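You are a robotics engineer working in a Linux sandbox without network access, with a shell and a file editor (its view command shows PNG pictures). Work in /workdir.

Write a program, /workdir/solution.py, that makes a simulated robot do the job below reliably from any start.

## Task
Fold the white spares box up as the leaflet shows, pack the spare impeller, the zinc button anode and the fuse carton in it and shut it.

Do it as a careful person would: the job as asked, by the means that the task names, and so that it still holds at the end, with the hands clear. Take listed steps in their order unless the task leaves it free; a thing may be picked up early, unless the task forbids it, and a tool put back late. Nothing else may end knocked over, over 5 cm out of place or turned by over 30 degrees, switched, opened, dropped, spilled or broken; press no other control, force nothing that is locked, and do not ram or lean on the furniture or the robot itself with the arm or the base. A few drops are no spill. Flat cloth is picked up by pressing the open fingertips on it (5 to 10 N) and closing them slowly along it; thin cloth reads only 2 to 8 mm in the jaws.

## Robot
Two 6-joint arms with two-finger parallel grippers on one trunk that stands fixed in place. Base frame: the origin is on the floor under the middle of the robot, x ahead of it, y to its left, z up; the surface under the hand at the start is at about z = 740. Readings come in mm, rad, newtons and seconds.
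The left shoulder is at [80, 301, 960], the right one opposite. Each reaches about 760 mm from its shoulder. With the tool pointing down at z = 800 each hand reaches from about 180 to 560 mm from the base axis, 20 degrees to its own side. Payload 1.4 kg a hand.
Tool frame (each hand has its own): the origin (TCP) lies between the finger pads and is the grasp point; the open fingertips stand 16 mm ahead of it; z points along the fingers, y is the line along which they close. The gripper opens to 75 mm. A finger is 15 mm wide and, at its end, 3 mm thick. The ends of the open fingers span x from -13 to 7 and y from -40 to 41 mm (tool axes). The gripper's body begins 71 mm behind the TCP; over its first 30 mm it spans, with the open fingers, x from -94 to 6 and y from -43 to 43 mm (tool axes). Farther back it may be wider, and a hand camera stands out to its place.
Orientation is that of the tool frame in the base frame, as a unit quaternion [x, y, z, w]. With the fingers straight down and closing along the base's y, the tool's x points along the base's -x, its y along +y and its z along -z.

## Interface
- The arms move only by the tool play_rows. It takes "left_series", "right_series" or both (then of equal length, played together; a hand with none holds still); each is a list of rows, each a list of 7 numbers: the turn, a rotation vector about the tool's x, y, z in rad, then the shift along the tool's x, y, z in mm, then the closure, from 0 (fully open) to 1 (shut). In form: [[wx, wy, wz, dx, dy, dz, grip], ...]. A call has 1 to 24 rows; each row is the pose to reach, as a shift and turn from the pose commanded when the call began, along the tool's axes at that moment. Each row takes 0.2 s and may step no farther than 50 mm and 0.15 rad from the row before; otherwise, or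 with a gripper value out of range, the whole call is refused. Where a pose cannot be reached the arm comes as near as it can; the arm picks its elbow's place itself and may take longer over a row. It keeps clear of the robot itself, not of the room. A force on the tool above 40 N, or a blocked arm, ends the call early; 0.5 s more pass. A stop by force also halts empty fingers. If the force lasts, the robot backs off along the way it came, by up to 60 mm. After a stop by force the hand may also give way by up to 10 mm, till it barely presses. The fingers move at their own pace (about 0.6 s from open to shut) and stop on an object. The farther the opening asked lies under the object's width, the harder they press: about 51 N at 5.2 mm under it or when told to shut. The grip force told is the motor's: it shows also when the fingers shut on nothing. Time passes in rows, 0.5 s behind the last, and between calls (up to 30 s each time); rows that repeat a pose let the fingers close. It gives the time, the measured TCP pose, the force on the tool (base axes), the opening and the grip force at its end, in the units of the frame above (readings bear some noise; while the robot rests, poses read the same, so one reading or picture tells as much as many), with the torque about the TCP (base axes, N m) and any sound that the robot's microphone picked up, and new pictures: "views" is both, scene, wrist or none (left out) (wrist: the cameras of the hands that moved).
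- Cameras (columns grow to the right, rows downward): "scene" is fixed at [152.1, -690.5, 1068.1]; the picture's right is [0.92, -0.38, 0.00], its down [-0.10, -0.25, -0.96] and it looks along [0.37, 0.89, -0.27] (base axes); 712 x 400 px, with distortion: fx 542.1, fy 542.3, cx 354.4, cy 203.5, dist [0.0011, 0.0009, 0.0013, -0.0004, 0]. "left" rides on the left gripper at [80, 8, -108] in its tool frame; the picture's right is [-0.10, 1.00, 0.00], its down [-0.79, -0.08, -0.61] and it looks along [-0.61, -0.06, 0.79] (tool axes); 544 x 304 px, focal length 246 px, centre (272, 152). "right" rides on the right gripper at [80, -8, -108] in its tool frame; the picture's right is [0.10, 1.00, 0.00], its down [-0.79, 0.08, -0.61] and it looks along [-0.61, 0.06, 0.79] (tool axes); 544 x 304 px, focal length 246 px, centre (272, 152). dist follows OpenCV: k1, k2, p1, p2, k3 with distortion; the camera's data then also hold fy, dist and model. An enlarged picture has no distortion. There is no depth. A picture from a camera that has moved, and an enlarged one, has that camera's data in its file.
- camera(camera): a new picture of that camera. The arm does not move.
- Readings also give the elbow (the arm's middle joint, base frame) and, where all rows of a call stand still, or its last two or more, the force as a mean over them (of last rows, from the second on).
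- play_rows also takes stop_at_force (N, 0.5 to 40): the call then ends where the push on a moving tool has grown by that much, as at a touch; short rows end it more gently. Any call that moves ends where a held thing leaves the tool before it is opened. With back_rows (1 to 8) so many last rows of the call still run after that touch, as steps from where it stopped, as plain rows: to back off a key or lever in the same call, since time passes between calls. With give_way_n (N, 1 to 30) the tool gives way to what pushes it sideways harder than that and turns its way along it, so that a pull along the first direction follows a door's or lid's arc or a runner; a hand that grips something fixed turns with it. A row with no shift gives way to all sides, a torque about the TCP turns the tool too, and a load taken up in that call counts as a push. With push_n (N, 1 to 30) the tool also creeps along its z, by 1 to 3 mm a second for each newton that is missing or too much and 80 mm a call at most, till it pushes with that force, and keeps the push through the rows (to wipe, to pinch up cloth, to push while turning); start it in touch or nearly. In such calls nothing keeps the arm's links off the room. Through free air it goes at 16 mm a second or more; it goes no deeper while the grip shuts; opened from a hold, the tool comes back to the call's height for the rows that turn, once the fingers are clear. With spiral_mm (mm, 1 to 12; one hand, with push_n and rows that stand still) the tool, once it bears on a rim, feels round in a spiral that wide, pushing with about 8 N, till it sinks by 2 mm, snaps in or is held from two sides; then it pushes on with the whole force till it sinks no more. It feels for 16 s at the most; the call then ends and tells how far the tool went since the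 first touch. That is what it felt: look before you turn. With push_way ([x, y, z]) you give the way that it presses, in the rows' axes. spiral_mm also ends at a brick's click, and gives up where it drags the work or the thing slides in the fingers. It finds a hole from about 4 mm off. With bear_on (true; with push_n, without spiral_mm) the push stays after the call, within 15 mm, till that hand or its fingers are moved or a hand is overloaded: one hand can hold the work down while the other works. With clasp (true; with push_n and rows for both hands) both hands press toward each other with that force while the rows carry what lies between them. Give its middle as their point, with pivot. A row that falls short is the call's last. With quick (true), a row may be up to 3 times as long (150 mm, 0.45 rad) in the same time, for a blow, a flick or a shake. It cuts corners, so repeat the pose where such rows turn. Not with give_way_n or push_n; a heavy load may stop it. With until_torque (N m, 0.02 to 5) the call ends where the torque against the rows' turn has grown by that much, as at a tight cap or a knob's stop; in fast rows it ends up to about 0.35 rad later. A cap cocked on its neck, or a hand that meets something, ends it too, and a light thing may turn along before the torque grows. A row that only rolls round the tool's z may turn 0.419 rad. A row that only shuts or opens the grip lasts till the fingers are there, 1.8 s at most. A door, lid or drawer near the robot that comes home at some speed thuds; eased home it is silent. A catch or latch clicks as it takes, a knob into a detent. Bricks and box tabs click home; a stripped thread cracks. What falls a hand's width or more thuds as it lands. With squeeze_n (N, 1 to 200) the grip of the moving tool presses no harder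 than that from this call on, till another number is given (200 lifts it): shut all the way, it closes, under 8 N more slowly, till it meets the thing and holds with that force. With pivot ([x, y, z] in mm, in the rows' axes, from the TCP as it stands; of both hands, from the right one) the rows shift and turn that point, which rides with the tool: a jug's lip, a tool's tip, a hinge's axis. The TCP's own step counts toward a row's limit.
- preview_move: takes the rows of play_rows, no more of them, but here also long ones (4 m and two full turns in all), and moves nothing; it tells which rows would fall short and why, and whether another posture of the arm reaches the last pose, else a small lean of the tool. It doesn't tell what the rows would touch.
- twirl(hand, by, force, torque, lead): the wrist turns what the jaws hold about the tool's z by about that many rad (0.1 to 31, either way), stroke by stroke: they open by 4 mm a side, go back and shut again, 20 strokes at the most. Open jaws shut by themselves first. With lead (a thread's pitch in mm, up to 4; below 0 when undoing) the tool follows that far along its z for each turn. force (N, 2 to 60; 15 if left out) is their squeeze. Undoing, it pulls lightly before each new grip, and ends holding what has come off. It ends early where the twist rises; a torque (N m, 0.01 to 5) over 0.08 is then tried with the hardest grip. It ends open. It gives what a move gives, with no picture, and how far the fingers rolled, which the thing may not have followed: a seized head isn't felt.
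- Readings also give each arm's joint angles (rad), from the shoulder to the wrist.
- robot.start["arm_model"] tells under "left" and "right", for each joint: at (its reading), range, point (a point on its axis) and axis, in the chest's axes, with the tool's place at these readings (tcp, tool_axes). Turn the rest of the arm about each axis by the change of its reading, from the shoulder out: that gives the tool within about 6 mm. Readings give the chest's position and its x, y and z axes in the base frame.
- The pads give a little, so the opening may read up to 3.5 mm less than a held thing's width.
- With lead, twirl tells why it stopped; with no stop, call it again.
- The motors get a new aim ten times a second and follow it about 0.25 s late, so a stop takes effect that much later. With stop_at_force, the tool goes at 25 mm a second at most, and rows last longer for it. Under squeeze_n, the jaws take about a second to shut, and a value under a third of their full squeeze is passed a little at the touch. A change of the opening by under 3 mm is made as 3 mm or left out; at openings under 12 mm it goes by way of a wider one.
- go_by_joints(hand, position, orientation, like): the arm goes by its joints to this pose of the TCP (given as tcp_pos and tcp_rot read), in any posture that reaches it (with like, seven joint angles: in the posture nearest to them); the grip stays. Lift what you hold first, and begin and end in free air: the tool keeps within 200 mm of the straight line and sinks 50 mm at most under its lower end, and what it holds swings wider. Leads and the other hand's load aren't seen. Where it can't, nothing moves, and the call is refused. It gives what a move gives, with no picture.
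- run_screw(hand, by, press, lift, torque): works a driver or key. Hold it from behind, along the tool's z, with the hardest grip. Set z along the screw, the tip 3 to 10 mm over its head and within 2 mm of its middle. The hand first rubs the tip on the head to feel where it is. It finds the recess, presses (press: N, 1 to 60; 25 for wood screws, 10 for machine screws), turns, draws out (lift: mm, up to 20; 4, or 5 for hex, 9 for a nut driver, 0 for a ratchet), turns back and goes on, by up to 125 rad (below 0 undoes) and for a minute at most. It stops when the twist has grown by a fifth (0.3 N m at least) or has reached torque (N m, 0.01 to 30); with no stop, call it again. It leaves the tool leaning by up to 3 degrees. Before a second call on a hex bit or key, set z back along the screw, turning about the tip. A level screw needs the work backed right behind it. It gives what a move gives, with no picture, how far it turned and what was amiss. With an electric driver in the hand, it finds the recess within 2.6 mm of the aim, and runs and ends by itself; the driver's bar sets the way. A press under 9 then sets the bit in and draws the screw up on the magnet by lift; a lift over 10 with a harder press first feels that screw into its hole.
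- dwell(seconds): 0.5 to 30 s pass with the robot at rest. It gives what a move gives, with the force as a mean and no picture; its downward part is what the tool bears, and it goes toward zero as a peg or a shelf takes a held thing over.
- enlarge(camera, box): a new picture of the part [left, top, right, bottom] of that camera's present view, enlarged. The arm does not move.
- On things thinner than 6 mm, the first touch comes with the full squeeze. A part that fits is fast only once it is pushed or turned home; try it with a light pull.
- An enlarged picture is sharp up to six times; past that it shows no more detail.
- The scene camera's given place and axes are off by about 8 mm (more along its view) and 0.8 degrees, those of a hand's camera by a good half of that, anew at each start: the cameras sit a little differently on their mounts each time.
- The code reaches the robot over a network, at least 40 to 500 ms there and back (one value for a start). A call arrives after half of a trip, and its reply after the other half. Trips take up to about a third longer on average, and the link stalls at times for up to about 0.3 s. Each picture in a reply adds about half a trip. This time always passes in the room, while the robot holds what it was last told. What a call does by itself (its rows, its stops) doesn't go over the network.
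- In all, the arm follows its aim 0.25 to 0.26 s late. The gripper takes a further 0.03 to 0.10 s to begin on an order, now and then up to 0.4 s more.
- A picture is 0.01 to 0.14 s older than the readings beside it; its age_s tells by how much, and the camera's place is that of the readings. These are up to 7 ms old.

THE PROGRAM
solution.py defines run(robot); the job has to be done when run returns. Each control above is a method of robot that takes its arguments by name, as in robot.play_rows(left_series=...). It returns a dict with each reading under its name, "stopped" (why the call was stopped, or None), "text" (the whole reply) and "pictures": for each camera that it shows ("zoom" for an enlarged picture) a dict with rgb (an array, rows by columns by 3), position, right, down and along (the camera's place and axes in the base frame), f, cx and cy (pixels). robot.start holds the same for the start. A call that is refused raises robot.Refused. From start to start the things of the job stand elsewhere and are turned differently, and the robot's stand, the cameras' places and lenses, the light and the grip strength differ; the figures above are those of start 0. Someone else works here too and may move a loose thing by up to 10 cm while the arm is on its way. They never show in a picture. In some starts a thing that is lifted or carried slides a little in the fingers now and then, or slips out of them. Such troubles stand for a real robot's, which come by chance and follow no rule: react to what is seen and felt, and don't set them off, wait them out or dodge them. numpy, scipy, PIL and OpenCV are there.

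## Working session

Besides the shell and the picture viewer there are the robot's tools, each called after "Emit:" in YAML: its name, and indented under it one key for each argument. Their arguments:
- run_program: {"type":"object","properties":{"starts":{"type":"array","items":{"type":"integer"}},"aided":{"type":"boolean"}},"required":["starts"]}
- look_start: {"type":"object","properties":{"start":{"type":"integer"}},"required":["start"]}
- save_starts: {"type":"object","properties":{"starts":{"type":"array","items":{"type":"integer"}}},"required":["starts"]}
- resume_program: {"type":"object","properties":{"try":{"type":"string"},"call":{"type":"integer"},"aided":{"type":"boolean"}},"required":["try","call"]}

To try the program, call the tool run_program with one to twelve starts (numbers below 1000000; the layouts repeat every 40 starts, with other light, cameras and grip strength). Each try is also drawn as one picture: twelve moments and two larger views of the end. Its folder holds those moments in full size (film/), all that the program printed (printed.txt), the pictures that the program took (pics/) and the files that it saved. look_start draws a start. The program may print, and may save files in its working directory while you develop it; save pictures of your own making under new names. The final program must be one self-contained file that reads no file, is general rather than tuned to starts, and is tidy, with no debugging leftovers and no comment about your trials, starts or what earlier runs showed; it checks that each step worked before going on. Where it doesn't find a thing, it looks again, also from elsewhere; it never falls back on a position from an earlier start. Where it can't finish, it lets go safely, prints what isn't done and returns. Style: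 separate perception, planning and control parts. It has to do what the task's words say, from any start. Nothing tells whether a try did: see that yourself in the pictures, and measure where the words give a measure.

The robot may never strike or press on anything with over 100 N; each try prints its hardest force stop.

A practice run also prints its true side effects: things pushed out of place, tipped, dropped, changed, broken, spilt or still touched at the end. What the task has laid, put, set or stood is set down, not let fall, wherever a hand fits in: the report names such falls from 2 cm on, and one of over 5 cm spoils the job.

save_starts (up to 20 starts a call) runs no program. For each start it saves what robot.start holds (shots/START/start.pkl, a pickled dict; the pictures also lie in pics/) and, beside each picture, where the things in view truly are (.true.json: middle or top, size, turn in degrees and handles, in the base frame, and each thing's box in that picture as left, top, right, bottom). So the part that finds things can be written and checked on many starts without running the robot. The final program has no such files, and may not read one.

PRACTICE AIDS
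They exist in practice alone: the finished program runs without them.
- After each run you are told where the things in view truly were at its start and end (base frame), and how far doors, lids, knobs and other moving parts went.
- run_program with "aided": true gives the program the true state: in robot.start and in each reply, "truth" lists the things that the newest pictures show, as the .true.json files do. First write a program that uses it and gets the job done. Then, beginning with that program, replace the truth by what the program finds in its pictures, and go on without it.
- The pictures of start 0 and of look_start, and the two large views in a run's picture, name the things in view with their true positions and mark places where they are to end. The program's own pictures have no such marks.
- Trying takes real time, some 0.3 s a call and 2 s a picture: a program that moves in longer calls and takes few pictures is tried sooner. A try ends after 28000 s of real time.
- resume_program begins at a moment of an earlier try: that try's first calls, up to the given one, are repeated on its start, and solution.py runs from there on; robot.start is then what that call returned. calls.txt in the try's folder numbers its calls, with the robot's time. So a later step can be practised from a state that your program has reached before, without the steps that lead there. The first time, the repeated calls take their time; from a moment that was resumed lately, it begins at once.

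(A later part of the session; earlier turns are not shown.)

```bash
cd /workdir && wc -l src/*.py && cat b.sh && cat src/a_geometry.py src/b_arm.py
```

```text
   136 src/a_geometry.py
   170 src/b_arm.py
   165 src/c_box.py
   208 src/d_see.py
   156 src/d_seeb.py
   171 src/d_seec.py
   228 src/e_plan.py
   333 src/e_planb.py
   212 src/e_planc.py
   165 src/f_control.py
   504 src/g_job.py
  2448 total
#!/bin/bash
# ./b.sh            -> clean solution ; ./b.sh dev/x.py ... -> with dev harness
cd /workdir; cat $(LC_ALL=C ls src/[a-z]_*.py) "$@" > solution.py; python3 -m py_compile solution.py
"""Fold the white spares box, pack the three spares in it and shut it."""
import collections
import copy
import itertools
import re

import cv2
import numpy as np
from scipy.optimize import least_squares
from scipy.spatial.distance import cdist
from scipy.spatial.transform import Rotation

# =============================================================================
# Geometry (mm and degrees; a pose is a 4 x 4 matrix)
# =============================================================================

HANDS = ("left", "right")
SIDE = {"left": 1, "right": -1}
TABLE = 740.0
X, Y, Z = np.eye(3)


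class Trouble(Exception):
    """A step did not work and cannot be put right."""


class Hitch(Exception):
    """A try at a step went wrong; the step may be tried again."""


def opposite(hand):
    return HANDS[1 - HANDS.index(hand)]


def unit(v):
    v = np.asarray(v, float)
    return v / np.linalg.norm(v)


def cosd(a):
    return np.cos(np.radians(a))


def sind(a):
    return np.sin(np.radians(a))


def wrap(a):
    return (a + 180.0) % 360.0 - 180.0


def spin(rotvec):
    return cv2.Rodrigues(np.asarray(rotvec, float))[0]


def spin_of(rot):
    return Rotation.from_matrix(rot).as_rotvec()


def turn(axis, angle):
    return spin(unit(axis) * np.radians(angle))


def pose(rot=None, at=(0, 0, 0)):
    T = np.eye(4)
    T[:3, :3] = np.eye(3) if rot is None else rot
    T[:3, 3] = at
    return T


def inverse(T):
    return pose(T[:3, :3].T, -T[:3, :3].T @ T[:3, 3])


def carry(T, points):
    return np.asarray(points, float) @ T[:3, :3].T + T[:3, 3]


def shifted(T, by):
    return pose(T[:3, :3], T[:3, 3] + by)


def about(point, rot):
    """The motion that turns by rot about the point."""
    point = np.asarray(point, float)
    return pose(rot, point - rot @ point)


def nudge(x):
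    """The small motion given by a shift and a rotation vector."""
    return pose(spin(x[3:6]), x[:3])


def on_table(x, y, yaw):
    return pose(turn(Z, yaw), (x, y, TABLE))


def yaw_of(T):
    return azimuth_of(T[:3, 0])


def blend(A, B, s):
    rot = A[:3, :3] @ spin(s * spin_of(A[:3, :3].T @ B[:3, :3]))
    return pose(rot, A[:3, 3] + s * (B[:3, 3] - A[:3, 3]))


def azimuth_of(v):
    return float(np.degrees(np.arctan2(v[1], v[0])))


def gap(A, B):
    """Distance and angle between two poses."""
    angle = np.linalg.norm(spin_of(A[:3, :3].T @ B[:3, :3]))
    return float(np.linalg.norm(A[:3, 3] - B[:3, 3])), float(np.degrees(angle))


def axes(z, x):
    """The rotation with this z axis whose x axis is nearest to x."""
    z = unit(z)
    x = unit(np.asarray(x, float) - z * np.dot(x, z))
    return np.column_stack([x, np.cross(z, x), z])


def box_surface(low, high, step):
    ticks = [np.linspace(a, b, max(2, int(np.ceil((b - a) / step)) + 1)) for a, b in zip(low, high)]
    points = np.stack(np.meshgrid(*ticks, indexing="ij"), -1).reshape(-1, 3)
    return points[((points == low) | (points == high)).any(1)]


def box_distance(points, low, high):
    d = np.maximum(low - points, points - high)
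    return np.linalg.norm(np.maximum(d, 0), axis=-1) + np.minimum(d.max(-1), 0)


DOWN = axes(-Z, -X)

# =============================================================================
# Model of an arm
# =============================================================================

# Joints as used here: azimuth, shoulder, elbow, wrist pitch, wrist yaw, roll.
JOINT_LOW = np.array([-2.58, -1.535, 0.035, -1.535, -1.535, -2.059])
JOINT_HIGH = np.array([2.58, 2.059, 3.054, 1.535, 1.535, 2.059])
UPPER_ARM, FOREARM, FOREARM_BEND = 264.0, 252.24, 0.2402
WRIST, HAND_LENGTH, HAND_OFFSET = 74.0, 166.3, 44.0
OPENING = 75.0
TIP = np.array([0.0, 0.0, 16.0])
STIFFNESS = np.array([80.0, 80.0, 80.0, 10.0, 10.0, 10.0]) * 1000.0  # N mm / rad


def arm_base(hand):
    return np.array([60.0, 300.0 * SIDE[hand], 960.0])


def joints_read(hand, reply):
    q, s = reply[hand + "_joint angles"], SIDE[hand]
    return np.array([-s * q[0], q[1], q[3], q[4], s * (q[5] - np.pi / 2), -s * q[6]])


def arm_chain(hand, q):
    """Shoulder, elbow, wrist pitch and wrist yaw points, and the tool's pose."""
    out = np.array([np.cos(q[0]), np.sin(q[0]), 0.0])
    left = np.array([-out[1], out[0], 0.0])
    fore, pitch = q[1] + q[2] - FOREARM_BEND, q[1] + q[2] + q[3] - np.pi / 2
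    shoulder = arm_base(hand) + 20.0 * out
    elbow = shoulder + UPPER_ARM * (np.sin(q[1]) * out + np.cos(q[1]) * Z)
    wrist = elbow + FOREARM * (np.sin(fore) * out + np.cos(fore) * Z)
    ahead = np.cos(pitch) * out - np.sin(pitch) * Z
    under = -np.sin(pitch) * out - np.cos(pitch) * Z
    z = np.cos(q[4]) * ahead + np.sin(q[4]) * left
    beside = np.sin(q[4]) * ahead - np.cos(q[4]) * left
    x = np.cos(q[5]) * under - np.sin(q[5]) * beside
    y = -np.sin(q[5]) * under - np.cos(q[5]) * beside
    knuckle = wrist + WRIST * ahead
    tool = pose(np.column_stack([x, y, z]), knuckle + HAND_LENGTH * z + HAND_OFFSET * x)
    return np.array([shoulder, elbow, wrist, knuckle]), tool


def forward(hand, q):
    return arm_chain(hand, q)[1]


def tip_jacobian(hand, q):
    """How far the fingertip moves for each joint's turn (mm / rad)."""
    tip = carry(forward(hand, q), TIP)
    return np.column_stack([(carry(forward(hand, q + 1e-5 * e), TIP) - tip) / 1e-5 for e in np.eye(6)])


def solve_arm(hand, T):
    """Joint angles for a tool pose, and the room left to the nearest limit (rad)."""
    x, z = T[:3, 0], T[:3, 2]
    w = T[:3, 3] - HAND_LENGTH * z - HAND_OFFSET * x - arm_base(hand)
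    azimuth = np.arctan2(w[1], w[0])
    out = np.array([np.cos(azimuth), np.sin(azimuth), 0.0])
    left = np.array([-out[1], out[0], 0.0])
    yaw = np.arcsin(np.clip(z @ left, -1, 1))
    pitch = np.arctan2(-z[2], z @ out)
    r, h = np.hypot(w[0], w[1]) - 20.0 - WRIST * np.cos(pitch), w[2] + WRIST * np.sin(pitch)
    span = np.hypot(r, h)
    bend = np.arccos(np.clip((span**2 - UPPER_ARM**2 - FOREARM**2) / (2 * UPPER_ARM * FOREARM), -1, 1))
    shoulder = np.arctan2(r, h) - np.arctan2(FOREARM * np.sin(bend), UPPER_ARM + FOREARM * np.cos(bend))
    elbow = bend + FOREARM_BEND
    under = -np.sin(pitch) * out - np.cos(pitch) * Z
    beside = np.sin(yaw) * (np.cos(pitch) * out - np.sin(pitch) * Z) - np.cos(yaw) * left
    q = np.array([azimuth, shoulder, elbow, pitch - shoulder - elbow + np.pi / 2, yaw, np.arctan2(-x @ beside, x @ under)])
    room = min((q - JOINT_LOW).min(), (JOINT_HIGH - q).min(), (UPPER_ARM + FOREARM - span) / 100.0)
    return q, float(room)


class ArmModel:
    """Where the tool and its camera truly are, given what the motors read."""

    # Joint zeros, base shift and turn, camera shift and turn, sag of three joints.
    SPREAD = np.r_[np.radians([0.3, 0.5, 0.5, 2.5, 2.5, 2.5]), 8, 4, 2.5, np.radians([0.4, 0.4, 0.5]),
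                   [5.0] * 3, np.radians([0.4] * 3), np.radians([0.5] * 3)]

    def __init__(self, hand, start):
        self.hand = hand
        self.usual = np.zeros(len(self.SPREAD))
        self.usual[[1, 2, 9, 10, 18, 19, 20]] = np.radians([0.15, 0.35, 0.45 * SIDE[hand], -0.45, 0.3, 0.15, 0.95])
        self.x = self.usual.copy()
        self.lens = Picture(start["pictures"][hand], hand)
        self.mount = inverse(forward(hand, joints_read(hand, start))) @ self.lens.pose

    def offsets(self, q, x):
        fore = np.sin(q[1] + q[2] - FOREARM_BEND)
        hand = np.sin(q[1] + q[2] + q[3]) * np.cos(q[4])
        return x[:6] + np.r_[0, x[18:21] * [np.sin(q[1]) + 0.7 * fore + 0.3 * hand - 1.3, fore + 0.4 * hand - 1, hand], 0, 0]

    def base(self, x):
        foot = arm_base(self.hand)
        return shifted(about(foot, spin(x[9:12])), x[6:9])

    def tool(self, q, x=None):
        x = self.x if x is None else x
        return self.base(x) @ forward(self.hand, q + self.offsets(q, x))

    def camera_mount(self, x=None):
        x = self.x if x is None else x
        return pose(spin(x[15:18]) @ self.mount[:3, :3], self.mount[:3, 3] + x[12:15])

    def joints_for(self, T):
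        """The motor readings at which the tool truly has this pose, and their room."""
        q, room = solve_arm(self.hand, inverse(self.base(self.x)) @ T)
        span_room = room if room < min((q - JOINT_LOW).min(), (JOINT_HIGH - q).min()) else np.inf
        q = q - self.offsets(q, self.x)
        return q, float(min((q - JOINT_LOW).min(), (JOINT_HIGH - q).min(), span_room))


class Calibration:
    """Fits both arms' models, and the places where the flat blank has lain, to sightings of the blank."""

    def __init__(self, models):
        self.models, self.fingertips = models, {}
        self.sightings = {hand: [] for hand in HANDS}
        self.guesses, self.shifts = [], []

    def new_place(self, guess):
        self.guesses.append(np.array([*guess[:2, 3], yaw_of(guess)]))
        self.shifts.append(np.zeros(3))

    def place(self, index=-1, shifts=None):
        shifts = self.shifts if shifts is None else shifts
        return on_table(*(self.guesses[index] + shifts[index] * (14, 14, 1.2)))

    def add(self, hand, q, camera, information):
        """Take in a camera's pose in the frame of the blank at its latest place."""
        noise = np.linalg.inv(information) + np.diag(np.r_[[0.5] * 3, np.radians([0.15] * 3)] ** 2)
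        self.sightings[hand].append((q, camera, np.linalg.cholesky(np.linalg.inv(noise)).T, len(self.guesses) - 1))

    def misfit(self, hand, u, shifts):
        model = self.models[hand]
        x = model.usual + u * model.SPREAD
        mount, out = model.camera_mount(x), [u]
        places = [self.place(i, shifts) for i in range(len(shifts))]
        for q, camera, root, index in self.sightings[hand]:
            D = inverse(places[index] @ camera) @ model.tool(q, x) @ mount
            out.append(root @ np.r_[D[:3, 3], cv2.Rodrigues(D[:3, :3])[0].ravel()])
        if self.fingertips.get(hand):
            lens, pixels = self.fingertips[hand]
            out.append((lens.project(SEEN_TIPS, mount)[0] - pixels).ravel() / 0.4)
        return np.concatenate(out)

    def solve(self, rounds=3):
        """Refit everything; returns the remaining misfit in units of its noise."""
        n = len(ArmModel.SPREAD)
        u = np.concatenate([(m.x - m.usual) / m.SPREAD for m in map(self.models.get, HANDS)] + self.shifts)
        for _ in range(rounds):
            shared = np.arange(2 * n, len(u))
            H, g, left = np.zeros((len(u), len(u))), np.zeros(len(u)), []
            H[shared, shared], g[shared] = 1.0, u[shared]
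            for k, hand in enumerate(HANDS):
                own = np.r_[k * n + np.arange(n), shared]
                r, *moved = (self.misfit(hand, w[:n], w[n:].reshape(-1, 3))
                             for w in u[own] + np.vstack([np.zeros(len(own)), 1e-4 * np.eye(len(own))]))
                J, weight = (np.array(moved) - r).T / 1e-4, 1 / np.sqrt(1 + (r / 2.5) ** 2)
                H[np.ix_(own, own)] += J.T @ (J * weight[:, None])
                g[own] += J.T @ (weight * r)
                left += list(r[n:])
            u = u - np.linalg.solve(H, g)
        for k, model in enumerate(map(self.models.get, HANDS)):
            model.x = model.usual + u[k * n:(k + 1) * n] * model.SPREAD
        self.shifts = list(u[2 * n:].reshape(-1, 3))
        return float(np.sqrt(np.mean(np.square(left))))
```

```bash
cd /workdir && cat src/c_box.py src/d_seec.py
```

```text
# =============================================================================
# Model of the box
# =============================================================================

# The box frame has its origin on the table under the middle of the floor; y points to the lid.
CARD = 3.0
HALF_X, HALF_Y, WALL = 96.5, 76.5, 53.0
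EAR_HINGE, EAR = 73.2, 59.5
WING_HINGE, WING = 92.1, 44.6
LID, FLAP, WALL_TOP, INNER = 143.1, 44.0, 6.7, 51.7


def symmetric(half):
    return half + [(-x, y) for x, y in half[::-1]]


def mirrored(outline, sx, sy=1):
    outline = [(sx * x, sy * y) for x, y in outline]
    return outline if sx * sy > 0 else outline[::-1]


def make_panels():
    """name: (parent, point of the crease, its axis, outline anticlockwise), all in the flat blank."""
    panels = {
        "floor": (None, None, None, symmetric([(96.5, -76.5), (96.5, 76.5)])),
        "front": ("floor", (0, -76.5), -X, symmetric([(97.8, -129.5), (97.8, -84), (96.5, -76.5)])),
        "top": ("front", (0, -129.5), -X, symmetric([(93.2, -136.2), (93.5, -129.5)])),
        "inner": ("top", (0, -136.2), -X, symmetric([(36, -188), (37.5, -191), (68.5, -191), (70, -188),
                                                    (90.5, -188), (93.2, -136.2)])),
        "back": ("floor", (0, 76.5), X, symmetric([(96.5, 76.5), (96.5, 129.6)])),
        "lid": ("back", (0, 129.6), X, symmetric([(92.3, 129.6), (92.3, 272.7)])),
        "flap": ("lid", (0, 272.7), X, symmetric([(87.2, 272.7), (75.2, 316.7)])),
    }
    side = [(96.5, -73.2), (149.3, -73.2), (149.3, 73.2), (96.5, 73.2)]
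    ear = [(100, 73.2), (147.5, 73.2), (147.5, 113.2), (137.5, 133), (100, 133)]
    wing = [(92.1, 136), (99, 137.3), (110, 144), (119, 153), (128, 167), (136.7, 185), (136.7, 248), (92.1, 265.6)]
    for s, sign in ((1, "+"), (-1, "-")):
        panels["side" + sign] = ("floor", (s * HALF_X, 0), -s * Y, mirrored(side, s))
        panels["front ear" + sign] = ("side" + sign, (0, -EAR_HINGE), -X, mirrored(ear, s, -1))
        panels["back ear" + sign] = ("side" + sign, (0, EAR_HINGE), X, mirrored(ear, s))
        panels["wing" + sign] = ("lid", (s * WING_HINGE, 0), -s * Y, mirrored(wing, s))
    return panels


PANELS = make_panels()
CREASES = list(PANELS)[1:]


def panel_poses(place, angles):
    """For each panel, the motion that takes it from the flat blank to where it is."""
    poses = {"floor": place}
    for name, (parent, point, axis, _) in PANELS.items():
        if parent:
            poses[name] = poses[parent] @ about((*point, CARD / 2), turn(axis, angles.get(name, 0.0)))
    return poses


def box_hulls(place, angles):
    return [carry(P, [(*corner, z) for corner in PANELS[name][3] for z in (0, CARD)])
            for name, P in panel_poses(place, angles).items()]


def hull_planes(outline):
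    hull = cv2.convexHull(np.array(outline, np.float32))[:, 0].astype(float)
    along = np.roll(hull, -1, 0) - hull
    normal = np.column_stack([along[:, 1], -along[:, 0]]) / np.linalg.norm(along, axis=1)[:, None]
    return normal, (hull * normal).sum(1)


PANEL_PLANES = {name: hull_planes(panel[3]) for name, panel in PANELS.items()}


def beside(name, points):
    """How far points of the flat blank lie outside a panel."""
    normal, offset = PANEL_PLANES[name]
    return (points[..., :2] @ normal.T - offset).max(-1)


def panel_distance(name, place, points):
    p = (points - place[:3, 3]) @ place[:3, :3]
    out, over = beside(name, p), np.abs(p[:, 2] - CARD / 2) - CARD / 2
    return np.hypot(np.maximum(out, 0), np.maximum(over, 0)) + np.minimum(np.maximum(out, over), 0)


def edge_samples(outline, step):
    """Points along an outline, and the outward normals there."""
    points, normals = [], []
    for a, b in zip(np.array(outline, float), np.roll(np.array(outline, float), -1, 0)):
        length = np.linalg.norm(b - a)
        if length > 10:
            d = (b - a) / length
            for t in np.linspace(3, length - 3, max(2, int((length - 6) / step) + 1)):
                points.append([*(a + t * d), 0])
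                normals.append([d[1], -d[0], 0])
    return np.array(points), np.array(normals)


def on_blank(points, margin=0.0):
    return np.any([beside(name, points) < margin for name in PANELS], 0)


def make_blank_rim():
    points, normals = map(np.vstack, zip(*(edge_samples(panel[3], 4.0) for panel in PANELS.values())))
    free = ~on_blank(points + 4.5 * normals) & ~on_blank(points + 8 * normals)
    return points[free] + CARD * Z, normals[free]


def make_edges():
    """Short pieces of the panels' edge faces, and the two slots: (panel, four corners, normal, whether it is cut)."""
    pieces = [(0, [(s * x, y, CARD) for x, y in ((36.5, -72), (69.5, -72), (69.5, -67.7), (36.5, -67.7))], Z, True) for s in (1, -1)]
    for k, panel in enumerate(PANELS.values()):
        outline = np.array([(*corner, 0) for corner in panel[3]])
        for a, b in zip(outline, np.roll(outline, -1, 0)):
            stops, normal = np.linspace(a, b, 2 + int(np.linalg.norm(b - a) / 13)), np.cross(unit(b - a), Z)
            pieces += [(k, [p, q, q + CARD * Z, p + CARD * Z], normal, not on_blank((p + q) / 2 + normal)) for p, q in zip(stops, stops[1:])]
    return Edges(*map(np.array, zip(*pieces)))


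Edges = collections.namedtuple("Edges", "panel corners normal cut")
BLANK_RIM, EDGES = make_blank_rim(), make_edges()


# =============================================================================
# Models of the other things
# =============================================================================

LEAFLET_SIZE, LEAFLET_LEAN = (420.0, 297.0), 30.0


def leaflet_distance(stand, points):
    """Distance from the wedge that the leaflet and its prop fill."""
    x, y, z = carry(inverse(stand), points).T
    width, length = LEAFLET_SIZE
    return np.max([z * sind(LEAFLET_LEAN) - x * cosd(LEAFLET_LEAN), np.abs(y) - width / 2 - 10,
                   z - length * cosd(LEAFLET_LEAN)], 0)


def leaflet_hull(stand):
    width, length = LEAFLET_SIZE
    sheet = box_surface((-8, -width / 2 - 10, 0), (0, width / 2 + 10, length + 10), 30) @ turn(Y, LEAFLET_LEAN).T
    return carry(stand, np.vstack([sheet, sheet * (1.2, 1, 0)]))


class Table:
    """The table's top: a rectangle with these limits along axes that are turned by yaw."""

    DEPTH = 640.0

    def __init__(self, yaw, near, right, left):
        self.place, self.low, self.high = on_table(0, 0, yaw), np.array([near, right]), np.array([near + self.DEPTH, left])
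        self.hull = carry(self.place, box_surface((*self.low, -1), (*self.high, 0), 40))

    def inset(self, points):
        return -box_distance(carry(inverse(self.place), points)[..., :2], self.low, self.high)


def drum(foot, top, height):
    return np.array([(r * cosd(a), r * sind(a), z) for r, z in ((foot, 0), (top, height)) for a in range(0, 360, 15)])


# hull: standing on the origin; width: what the jaws read on it; slot: its place (u, v) in the box.
Spare = collections.namedtuple("Spare", "hull colour radius width squeeze slot")
SPARES = {"impeller": Spare(drum(24, 24, 22), "dark", 26, 49, 20, (-38, 27)),
          "anode": Spare(drum(23, 19, 20) + 2 * Z, "grey", 24, 47, 40, (38, 27)),
          "carton": Spare(box_surface((-37.5, -22.5, 0), (37.5, 22.5, 20), 80), "yellow", 44, 45, 14, (0, -31))}


GOOD_FIT = 1.5  # pixels
CAMERA_DOUBT = np.r_[0.8, 0.8, 1.0, np.radians([0.25] * 3)]  # how far a calibrated camera's pose may be off


def nudged(picture, x):
    picture = copy.copy(picture)
    picture.pose = picture.pose @ nudge(x)
    return picture


class BoxShape:
    """The box at a place and with these creases, as a camera would see it."""

    FACES = [np.array([[(*corner, z) for corner in panel[3]] for z in (0, CARD)]) for panel in PANELS.values()]

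    def __init__(self, place, angles):
        self.place, self.angles = place, angles
        self.poses = np.array(list(panel_poses(place, angles).values()))
        P = self.poses[EDGES.panel]
        self.corners = EDGES.corners @ P[:, :3, :3].transpose(0, 2, 1) + P[:, None, :3, 3]
        self.normals, self.middles = np.einsum("nij,nj->ni", P[:, :3, :3], EDGES.normal), self.corners.mean(1)

    def changed(self, names, steps):
        """The shape after steps in x, y, yaw and the named creases."""
        place = on_table(*(np.r_[self.place[:2, 3], yaw_of(self.place)] + steps[:3]))
        return BoxShape(place, {**self.angles, **{name: self.angles[name] + float(step) for name, step in zip(names, steps[3:])}})

    def in_sight(self, eye):
        """Which pieces of edge no panel hides from the eye."""
        points, seen = np.vstack([self.middles + 0.8 * self.normals, eye]), np.ones(len(self.middles), bool)
        for name, P in zip(PANELS, self.poses):
            local = (points - P[:3, 3]) @ P[:3, :3] - CARD / 2 * Z
            way = local[-1] - local[:-1]
            part = -local[:-1, 2] / (way[:, 2] + 1e-9)
            seen &= (part < 0.003) | (part > 1) | (beside(name, local[:-1] + part[:, None] * way) > 0)
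        return seen

    def drawn(self, picture, fine=3):
        """For each pixel, the parts of it that show what is behind the box, and cut edges."""
        def corners(points):
            return np.round(16 * ((np.clip(picture.project(points)[0], -2000, 2000) + 0.5) * fine - 0.5)).astype(np.int32)

        eye, image = picture.pose[:3, 3], np.full((*picture.size[::-1] * fine, 2), (255, 0), np.uint8)
        for faces, P in zip(self.FACES, self.poses):
            for face in corners(carry(P, faces)):
                cv2.fillPoly(image, [face], (0, 0), shift=4)
        shown = EDGES.cut & (((eye - self.middles) * self.normals).sum(1) > 0) & self.in_sight(eye)
        for quad in corners(self.corners[shown]):
            cv2.fillConvexPoly(image, quad, (0, 255), shift=4)
        image = cv2.resize(image, tuple(picture.size), interpolation=cv2.INTER_AREA).astype(np.float32) / 255
        return image[..., 0], image[..., 1]

    def expected(self, picture, behind, fine=3):
        """How brown each pixel should be."""
        rest, cut = self.drawn(picture, fine)
        return rest * behind + cut * np.maximum(0.7, cv2.dilate(rest * behind, np.ones((5, 5), np.uint8)))

    def knowledge(self, picture, others):
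        """How sharply a picture would tell this shape from each of the others (an information matrix)."""
        edges = cv2.morphologyEx(self.expected(picture, 1 - picture.blind, 1), cv2.MORPH_GRADIENT, np.ones((5, 5), np.uint8))
        pixels = picture.project(self.middles)[0]
        good = picture.clear(self.middles) & self.in_sight(picture.pose[:3, 3]) & (sample(edges, pixels) > 0.5)
        along = np.diff(picture.project(self.corners[:, :2])[0], axis=1)[:, 0]
        across = along[:, ::-1] * (1, -1) / np.sqrt(40 * np.linalg.norm(along, axis=1, keepdims=True) + 1e-6)
        moved = [picture.project(other.middles)[0] for other in others] + [nudged(picture, x).project(self.middles)[0] for x in np.diag(CAMERA_DOUBT)]
        J, n = ((np.array(moved) - pixels) * across).sum(-1)[:, good], len(others)
        H = J @ J.T
        return H[:n, :n] - H[:n, n:] @ np.linalg.solve(H[n:, n:] + np.eye(6), H[n:, :n])


class BoxFit:
    """Fits the box's place and creases to pictures, by drawing it and comparing."""

    def __init__(self, pictures, shape):
        self.pictures, self.first, self.shape = list(pictures), shape, shape
        self.behind = [np.where(p.blind > 0, p.classes["brown"], 1) for p in pictures]
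        self.errors = np.zeros((len(pictures), 6))

    def difference(self, k, shape, blur, error=0):
        picture, skip = nudged(self.pictures[k], (self.errors[k] + error) * CAMERA_DOUBT), max(1, int(blur))
        difference = (shape.expected(picture, self.behind[k], 3 if blur < 3 else 1) - picture.classes["brown"]) * (picture.hidden == 0)
        return skip * cv2.GaussianBlur(difference, (0, 0), blur)[::skip, ::skip].ravel()

    def cost(self, shape, blur=2.0):
        return sum(float(np.square(self.difference(k, shape, blur)).sum()) for k in range(len(self.pictures)))

    def refine(self, doubt, blurs):
        """Gauss-Newton steps on ever sharper pictures; doubt tells how unsure each free crease is."""
        names, spread, n = list(doubt), np.r_[25, 25, 8, list(doubt.values())], 3 + len(doubt)
        for blur in blurs:
            steps = np.r_[0.5, 0.5, 0.15, [0.7] * len(names)] * blur
            pairs = [(self.shape.changed(names, step), self.shape.changed(names, -step)) for step in np.diag(steps)]
            g = np.r_[np.r_[0, 0, 0, [self.shape.angles[name] - self.first.angles[name] for name in names]] / spread, self.errors.ravel()]
            H, weight = np.eye(len(g)), 0.2 * blur / max(1, blur / 2) ** 2
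            for k in range(len(self.pictures)):
                J = [(self.difference(k, a, blur) - self.difference(k, b, blur)) * size for (a, b), size in zip(pairs, spread / steps / 2)]
                J += [(self.difference(k, self.shape, blur, e) - self.difference(k, self.shape, blur, -e)) / 2 for e in np.eye(6 * (blur < 3))]
                J, own = np.array(J), np.r_[:n, n + 6 * k:len(J) + 6 * k]
                H[np.ix_(own, own)] += weight * J @ J.T
                g[own] += weight * J @ self.difference(k, self.shape, blur)
            x = -np.linalg.solve(H, g)
            self.shape, self.errors = self.shape.changed(names, spread * x[:n]), self.errors + x[n:].reshape(-1, 6)

    def choose(self, options, blur):
        """Take on the best of these sets of creases; one far from what was expected has to fit clearly better."""
        def rating(shape):
            away = max(abs(shape.angles[name] - self.first.angles[name]) for name in CREASES)
            return self.cost(shape, blur) * blur + min(away, 30.0)

        self.shape = min([self.shape] + [BoxShape(self.shape.place, {**self.shape.angles, **option}) for option in options], key=rating)

    def misfit(self):
        """How far (pixels) the edges in the pictures lie from the drawn ones, on average."""
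        off = length = 0.0
        for k, picture in enumerate(self.pictures):
            edges = cv2.morphologyEx(self.shape.expected(picture, 1.0 - picture.blind), cv2.MORPH_GRADIENT, np.ones((3, 3), np.uint8))
            edges[cv2.dilate(picture.blind, np.ones((5, 5), np.uint8)) > 0] = 0
            near = cv2.dilate(edges, np.ones((15, 15), np.uint8)) > 0.5
            off, length = off + np.abs(self.difference(k, self.shape, 1))[near.ravel()].sum(), length + edges.sum() / 2
        return (off + 300) / (length + 30)

    def evidence(self, angles):
        """How much worse the pictures would fit with these other creases."""
        return self.cost(BoxShape(self.shape.place, {**self.shape.angles, **angles})) - self.cost(self.shape)


def shifted_box(picture, place, angles):
    """Where the box's outline covers the card best, if it has been pushed away from this place."""
    cell, half, eye = 5.0, 100, picture.pose[:3, 3]
    grid = np.stack(np.meshgrid(*[np.arange(-half, half + 1) * cell] * 2, indexing="ij"), -1)
    points = np.dstack([grid, np.zeros(grid.shape[:2])]) + place[:3, 3]
    pixels, shown = picture.project(points)[0], picture.shows(points)
    card, table = (sample(picture.classes[name].astype(np.float32), pixels) for name in ("neutral", "table"))
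    unhidden, open_ground = (shown & (sample(mask, pixels) == 0) for mask in (picture.hidden, picture.blind))
    body = np.zeros(grid.shape[:2], np.uint8)
    for hull in box_hulls(place, angles):
        cast = eye + (hull - eye) * ((eye[2] - TABLE) / np.maximum(eye[2] - hull[:, 2:], 20))
        cv2.fillConvexPoly(body, cv2.convexHull(np.round((cast - place[:3, 3])[:, 1::-1] / cell + half).astype(np.int32)), 1)
    ring = cv2.dilate(body, np.ones((9, 9), np.uint8)) - body
    found = []
    for yaw in range(-40, 41, 5):
        M = cv2.getRotationMatrix2D((half, half), yaw, 1)
        score = sum(cv2.filter2D(image.astype(np.float32), -1, cv2.warpAffine(kernel.astype(np.float32), M, body.shape),
                                 borderType=cv2.BORDER_CONSTANT) for image, kernel in
                    ((card * open_ground - 2 * table * unhidden, body), ((table - card) * open_ground, ring)))
        score[np.linalg.norm(grid, axis=-1) > 160] = -np.inf
        i = np.unravel_index(score.argmax(), score.shape)
        found.append((float(score[i]) - abs(yaw), *(place[:2, 3] + grid[i]), yaw_of(place) + yaw))
    return on_table(*max(found)[1:])


def locate_box(pictures, place, angles, before):
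    """Fit the box; a crease that has been worked may be at its expected angle, at the one before, or near them."""
    worked = [name for name in CREASES if angles[name] != before[name]]
    doubt = {name: 20.0 if name in worked else 3.0 for name in CREASES if name in worked or abs(angles[name]) > 3}
    fits = []
    for pushed in (False, True):
        fit = BoxFit(pictures, BoxShape(shifted_box(pictures[0], place, angles) if pushed else place, angles))
        if worked:
            fit.choose([{name: before[name] + s * (angles[name] - before[name]) for name in worked} for s in np.linspace(0, 0.8, 5)], 6)
        fit.refine({}, (9, 7, 5, 4, 3))
        for name in worked:
            low, high = sorted((angles[name], before[name]))
            fit.choose([{name: angle} for angle in np.arange(max(low - 20, -15), high + 25, 5.0)], 3)
        fit.refine(doubt, (3, 2, 2))
        fits.append(fit)
        if fit.misfit() < GOOD_FIT:
            break
    return min(fits, key=lambda fit: fit.cost(fit.shape))
```

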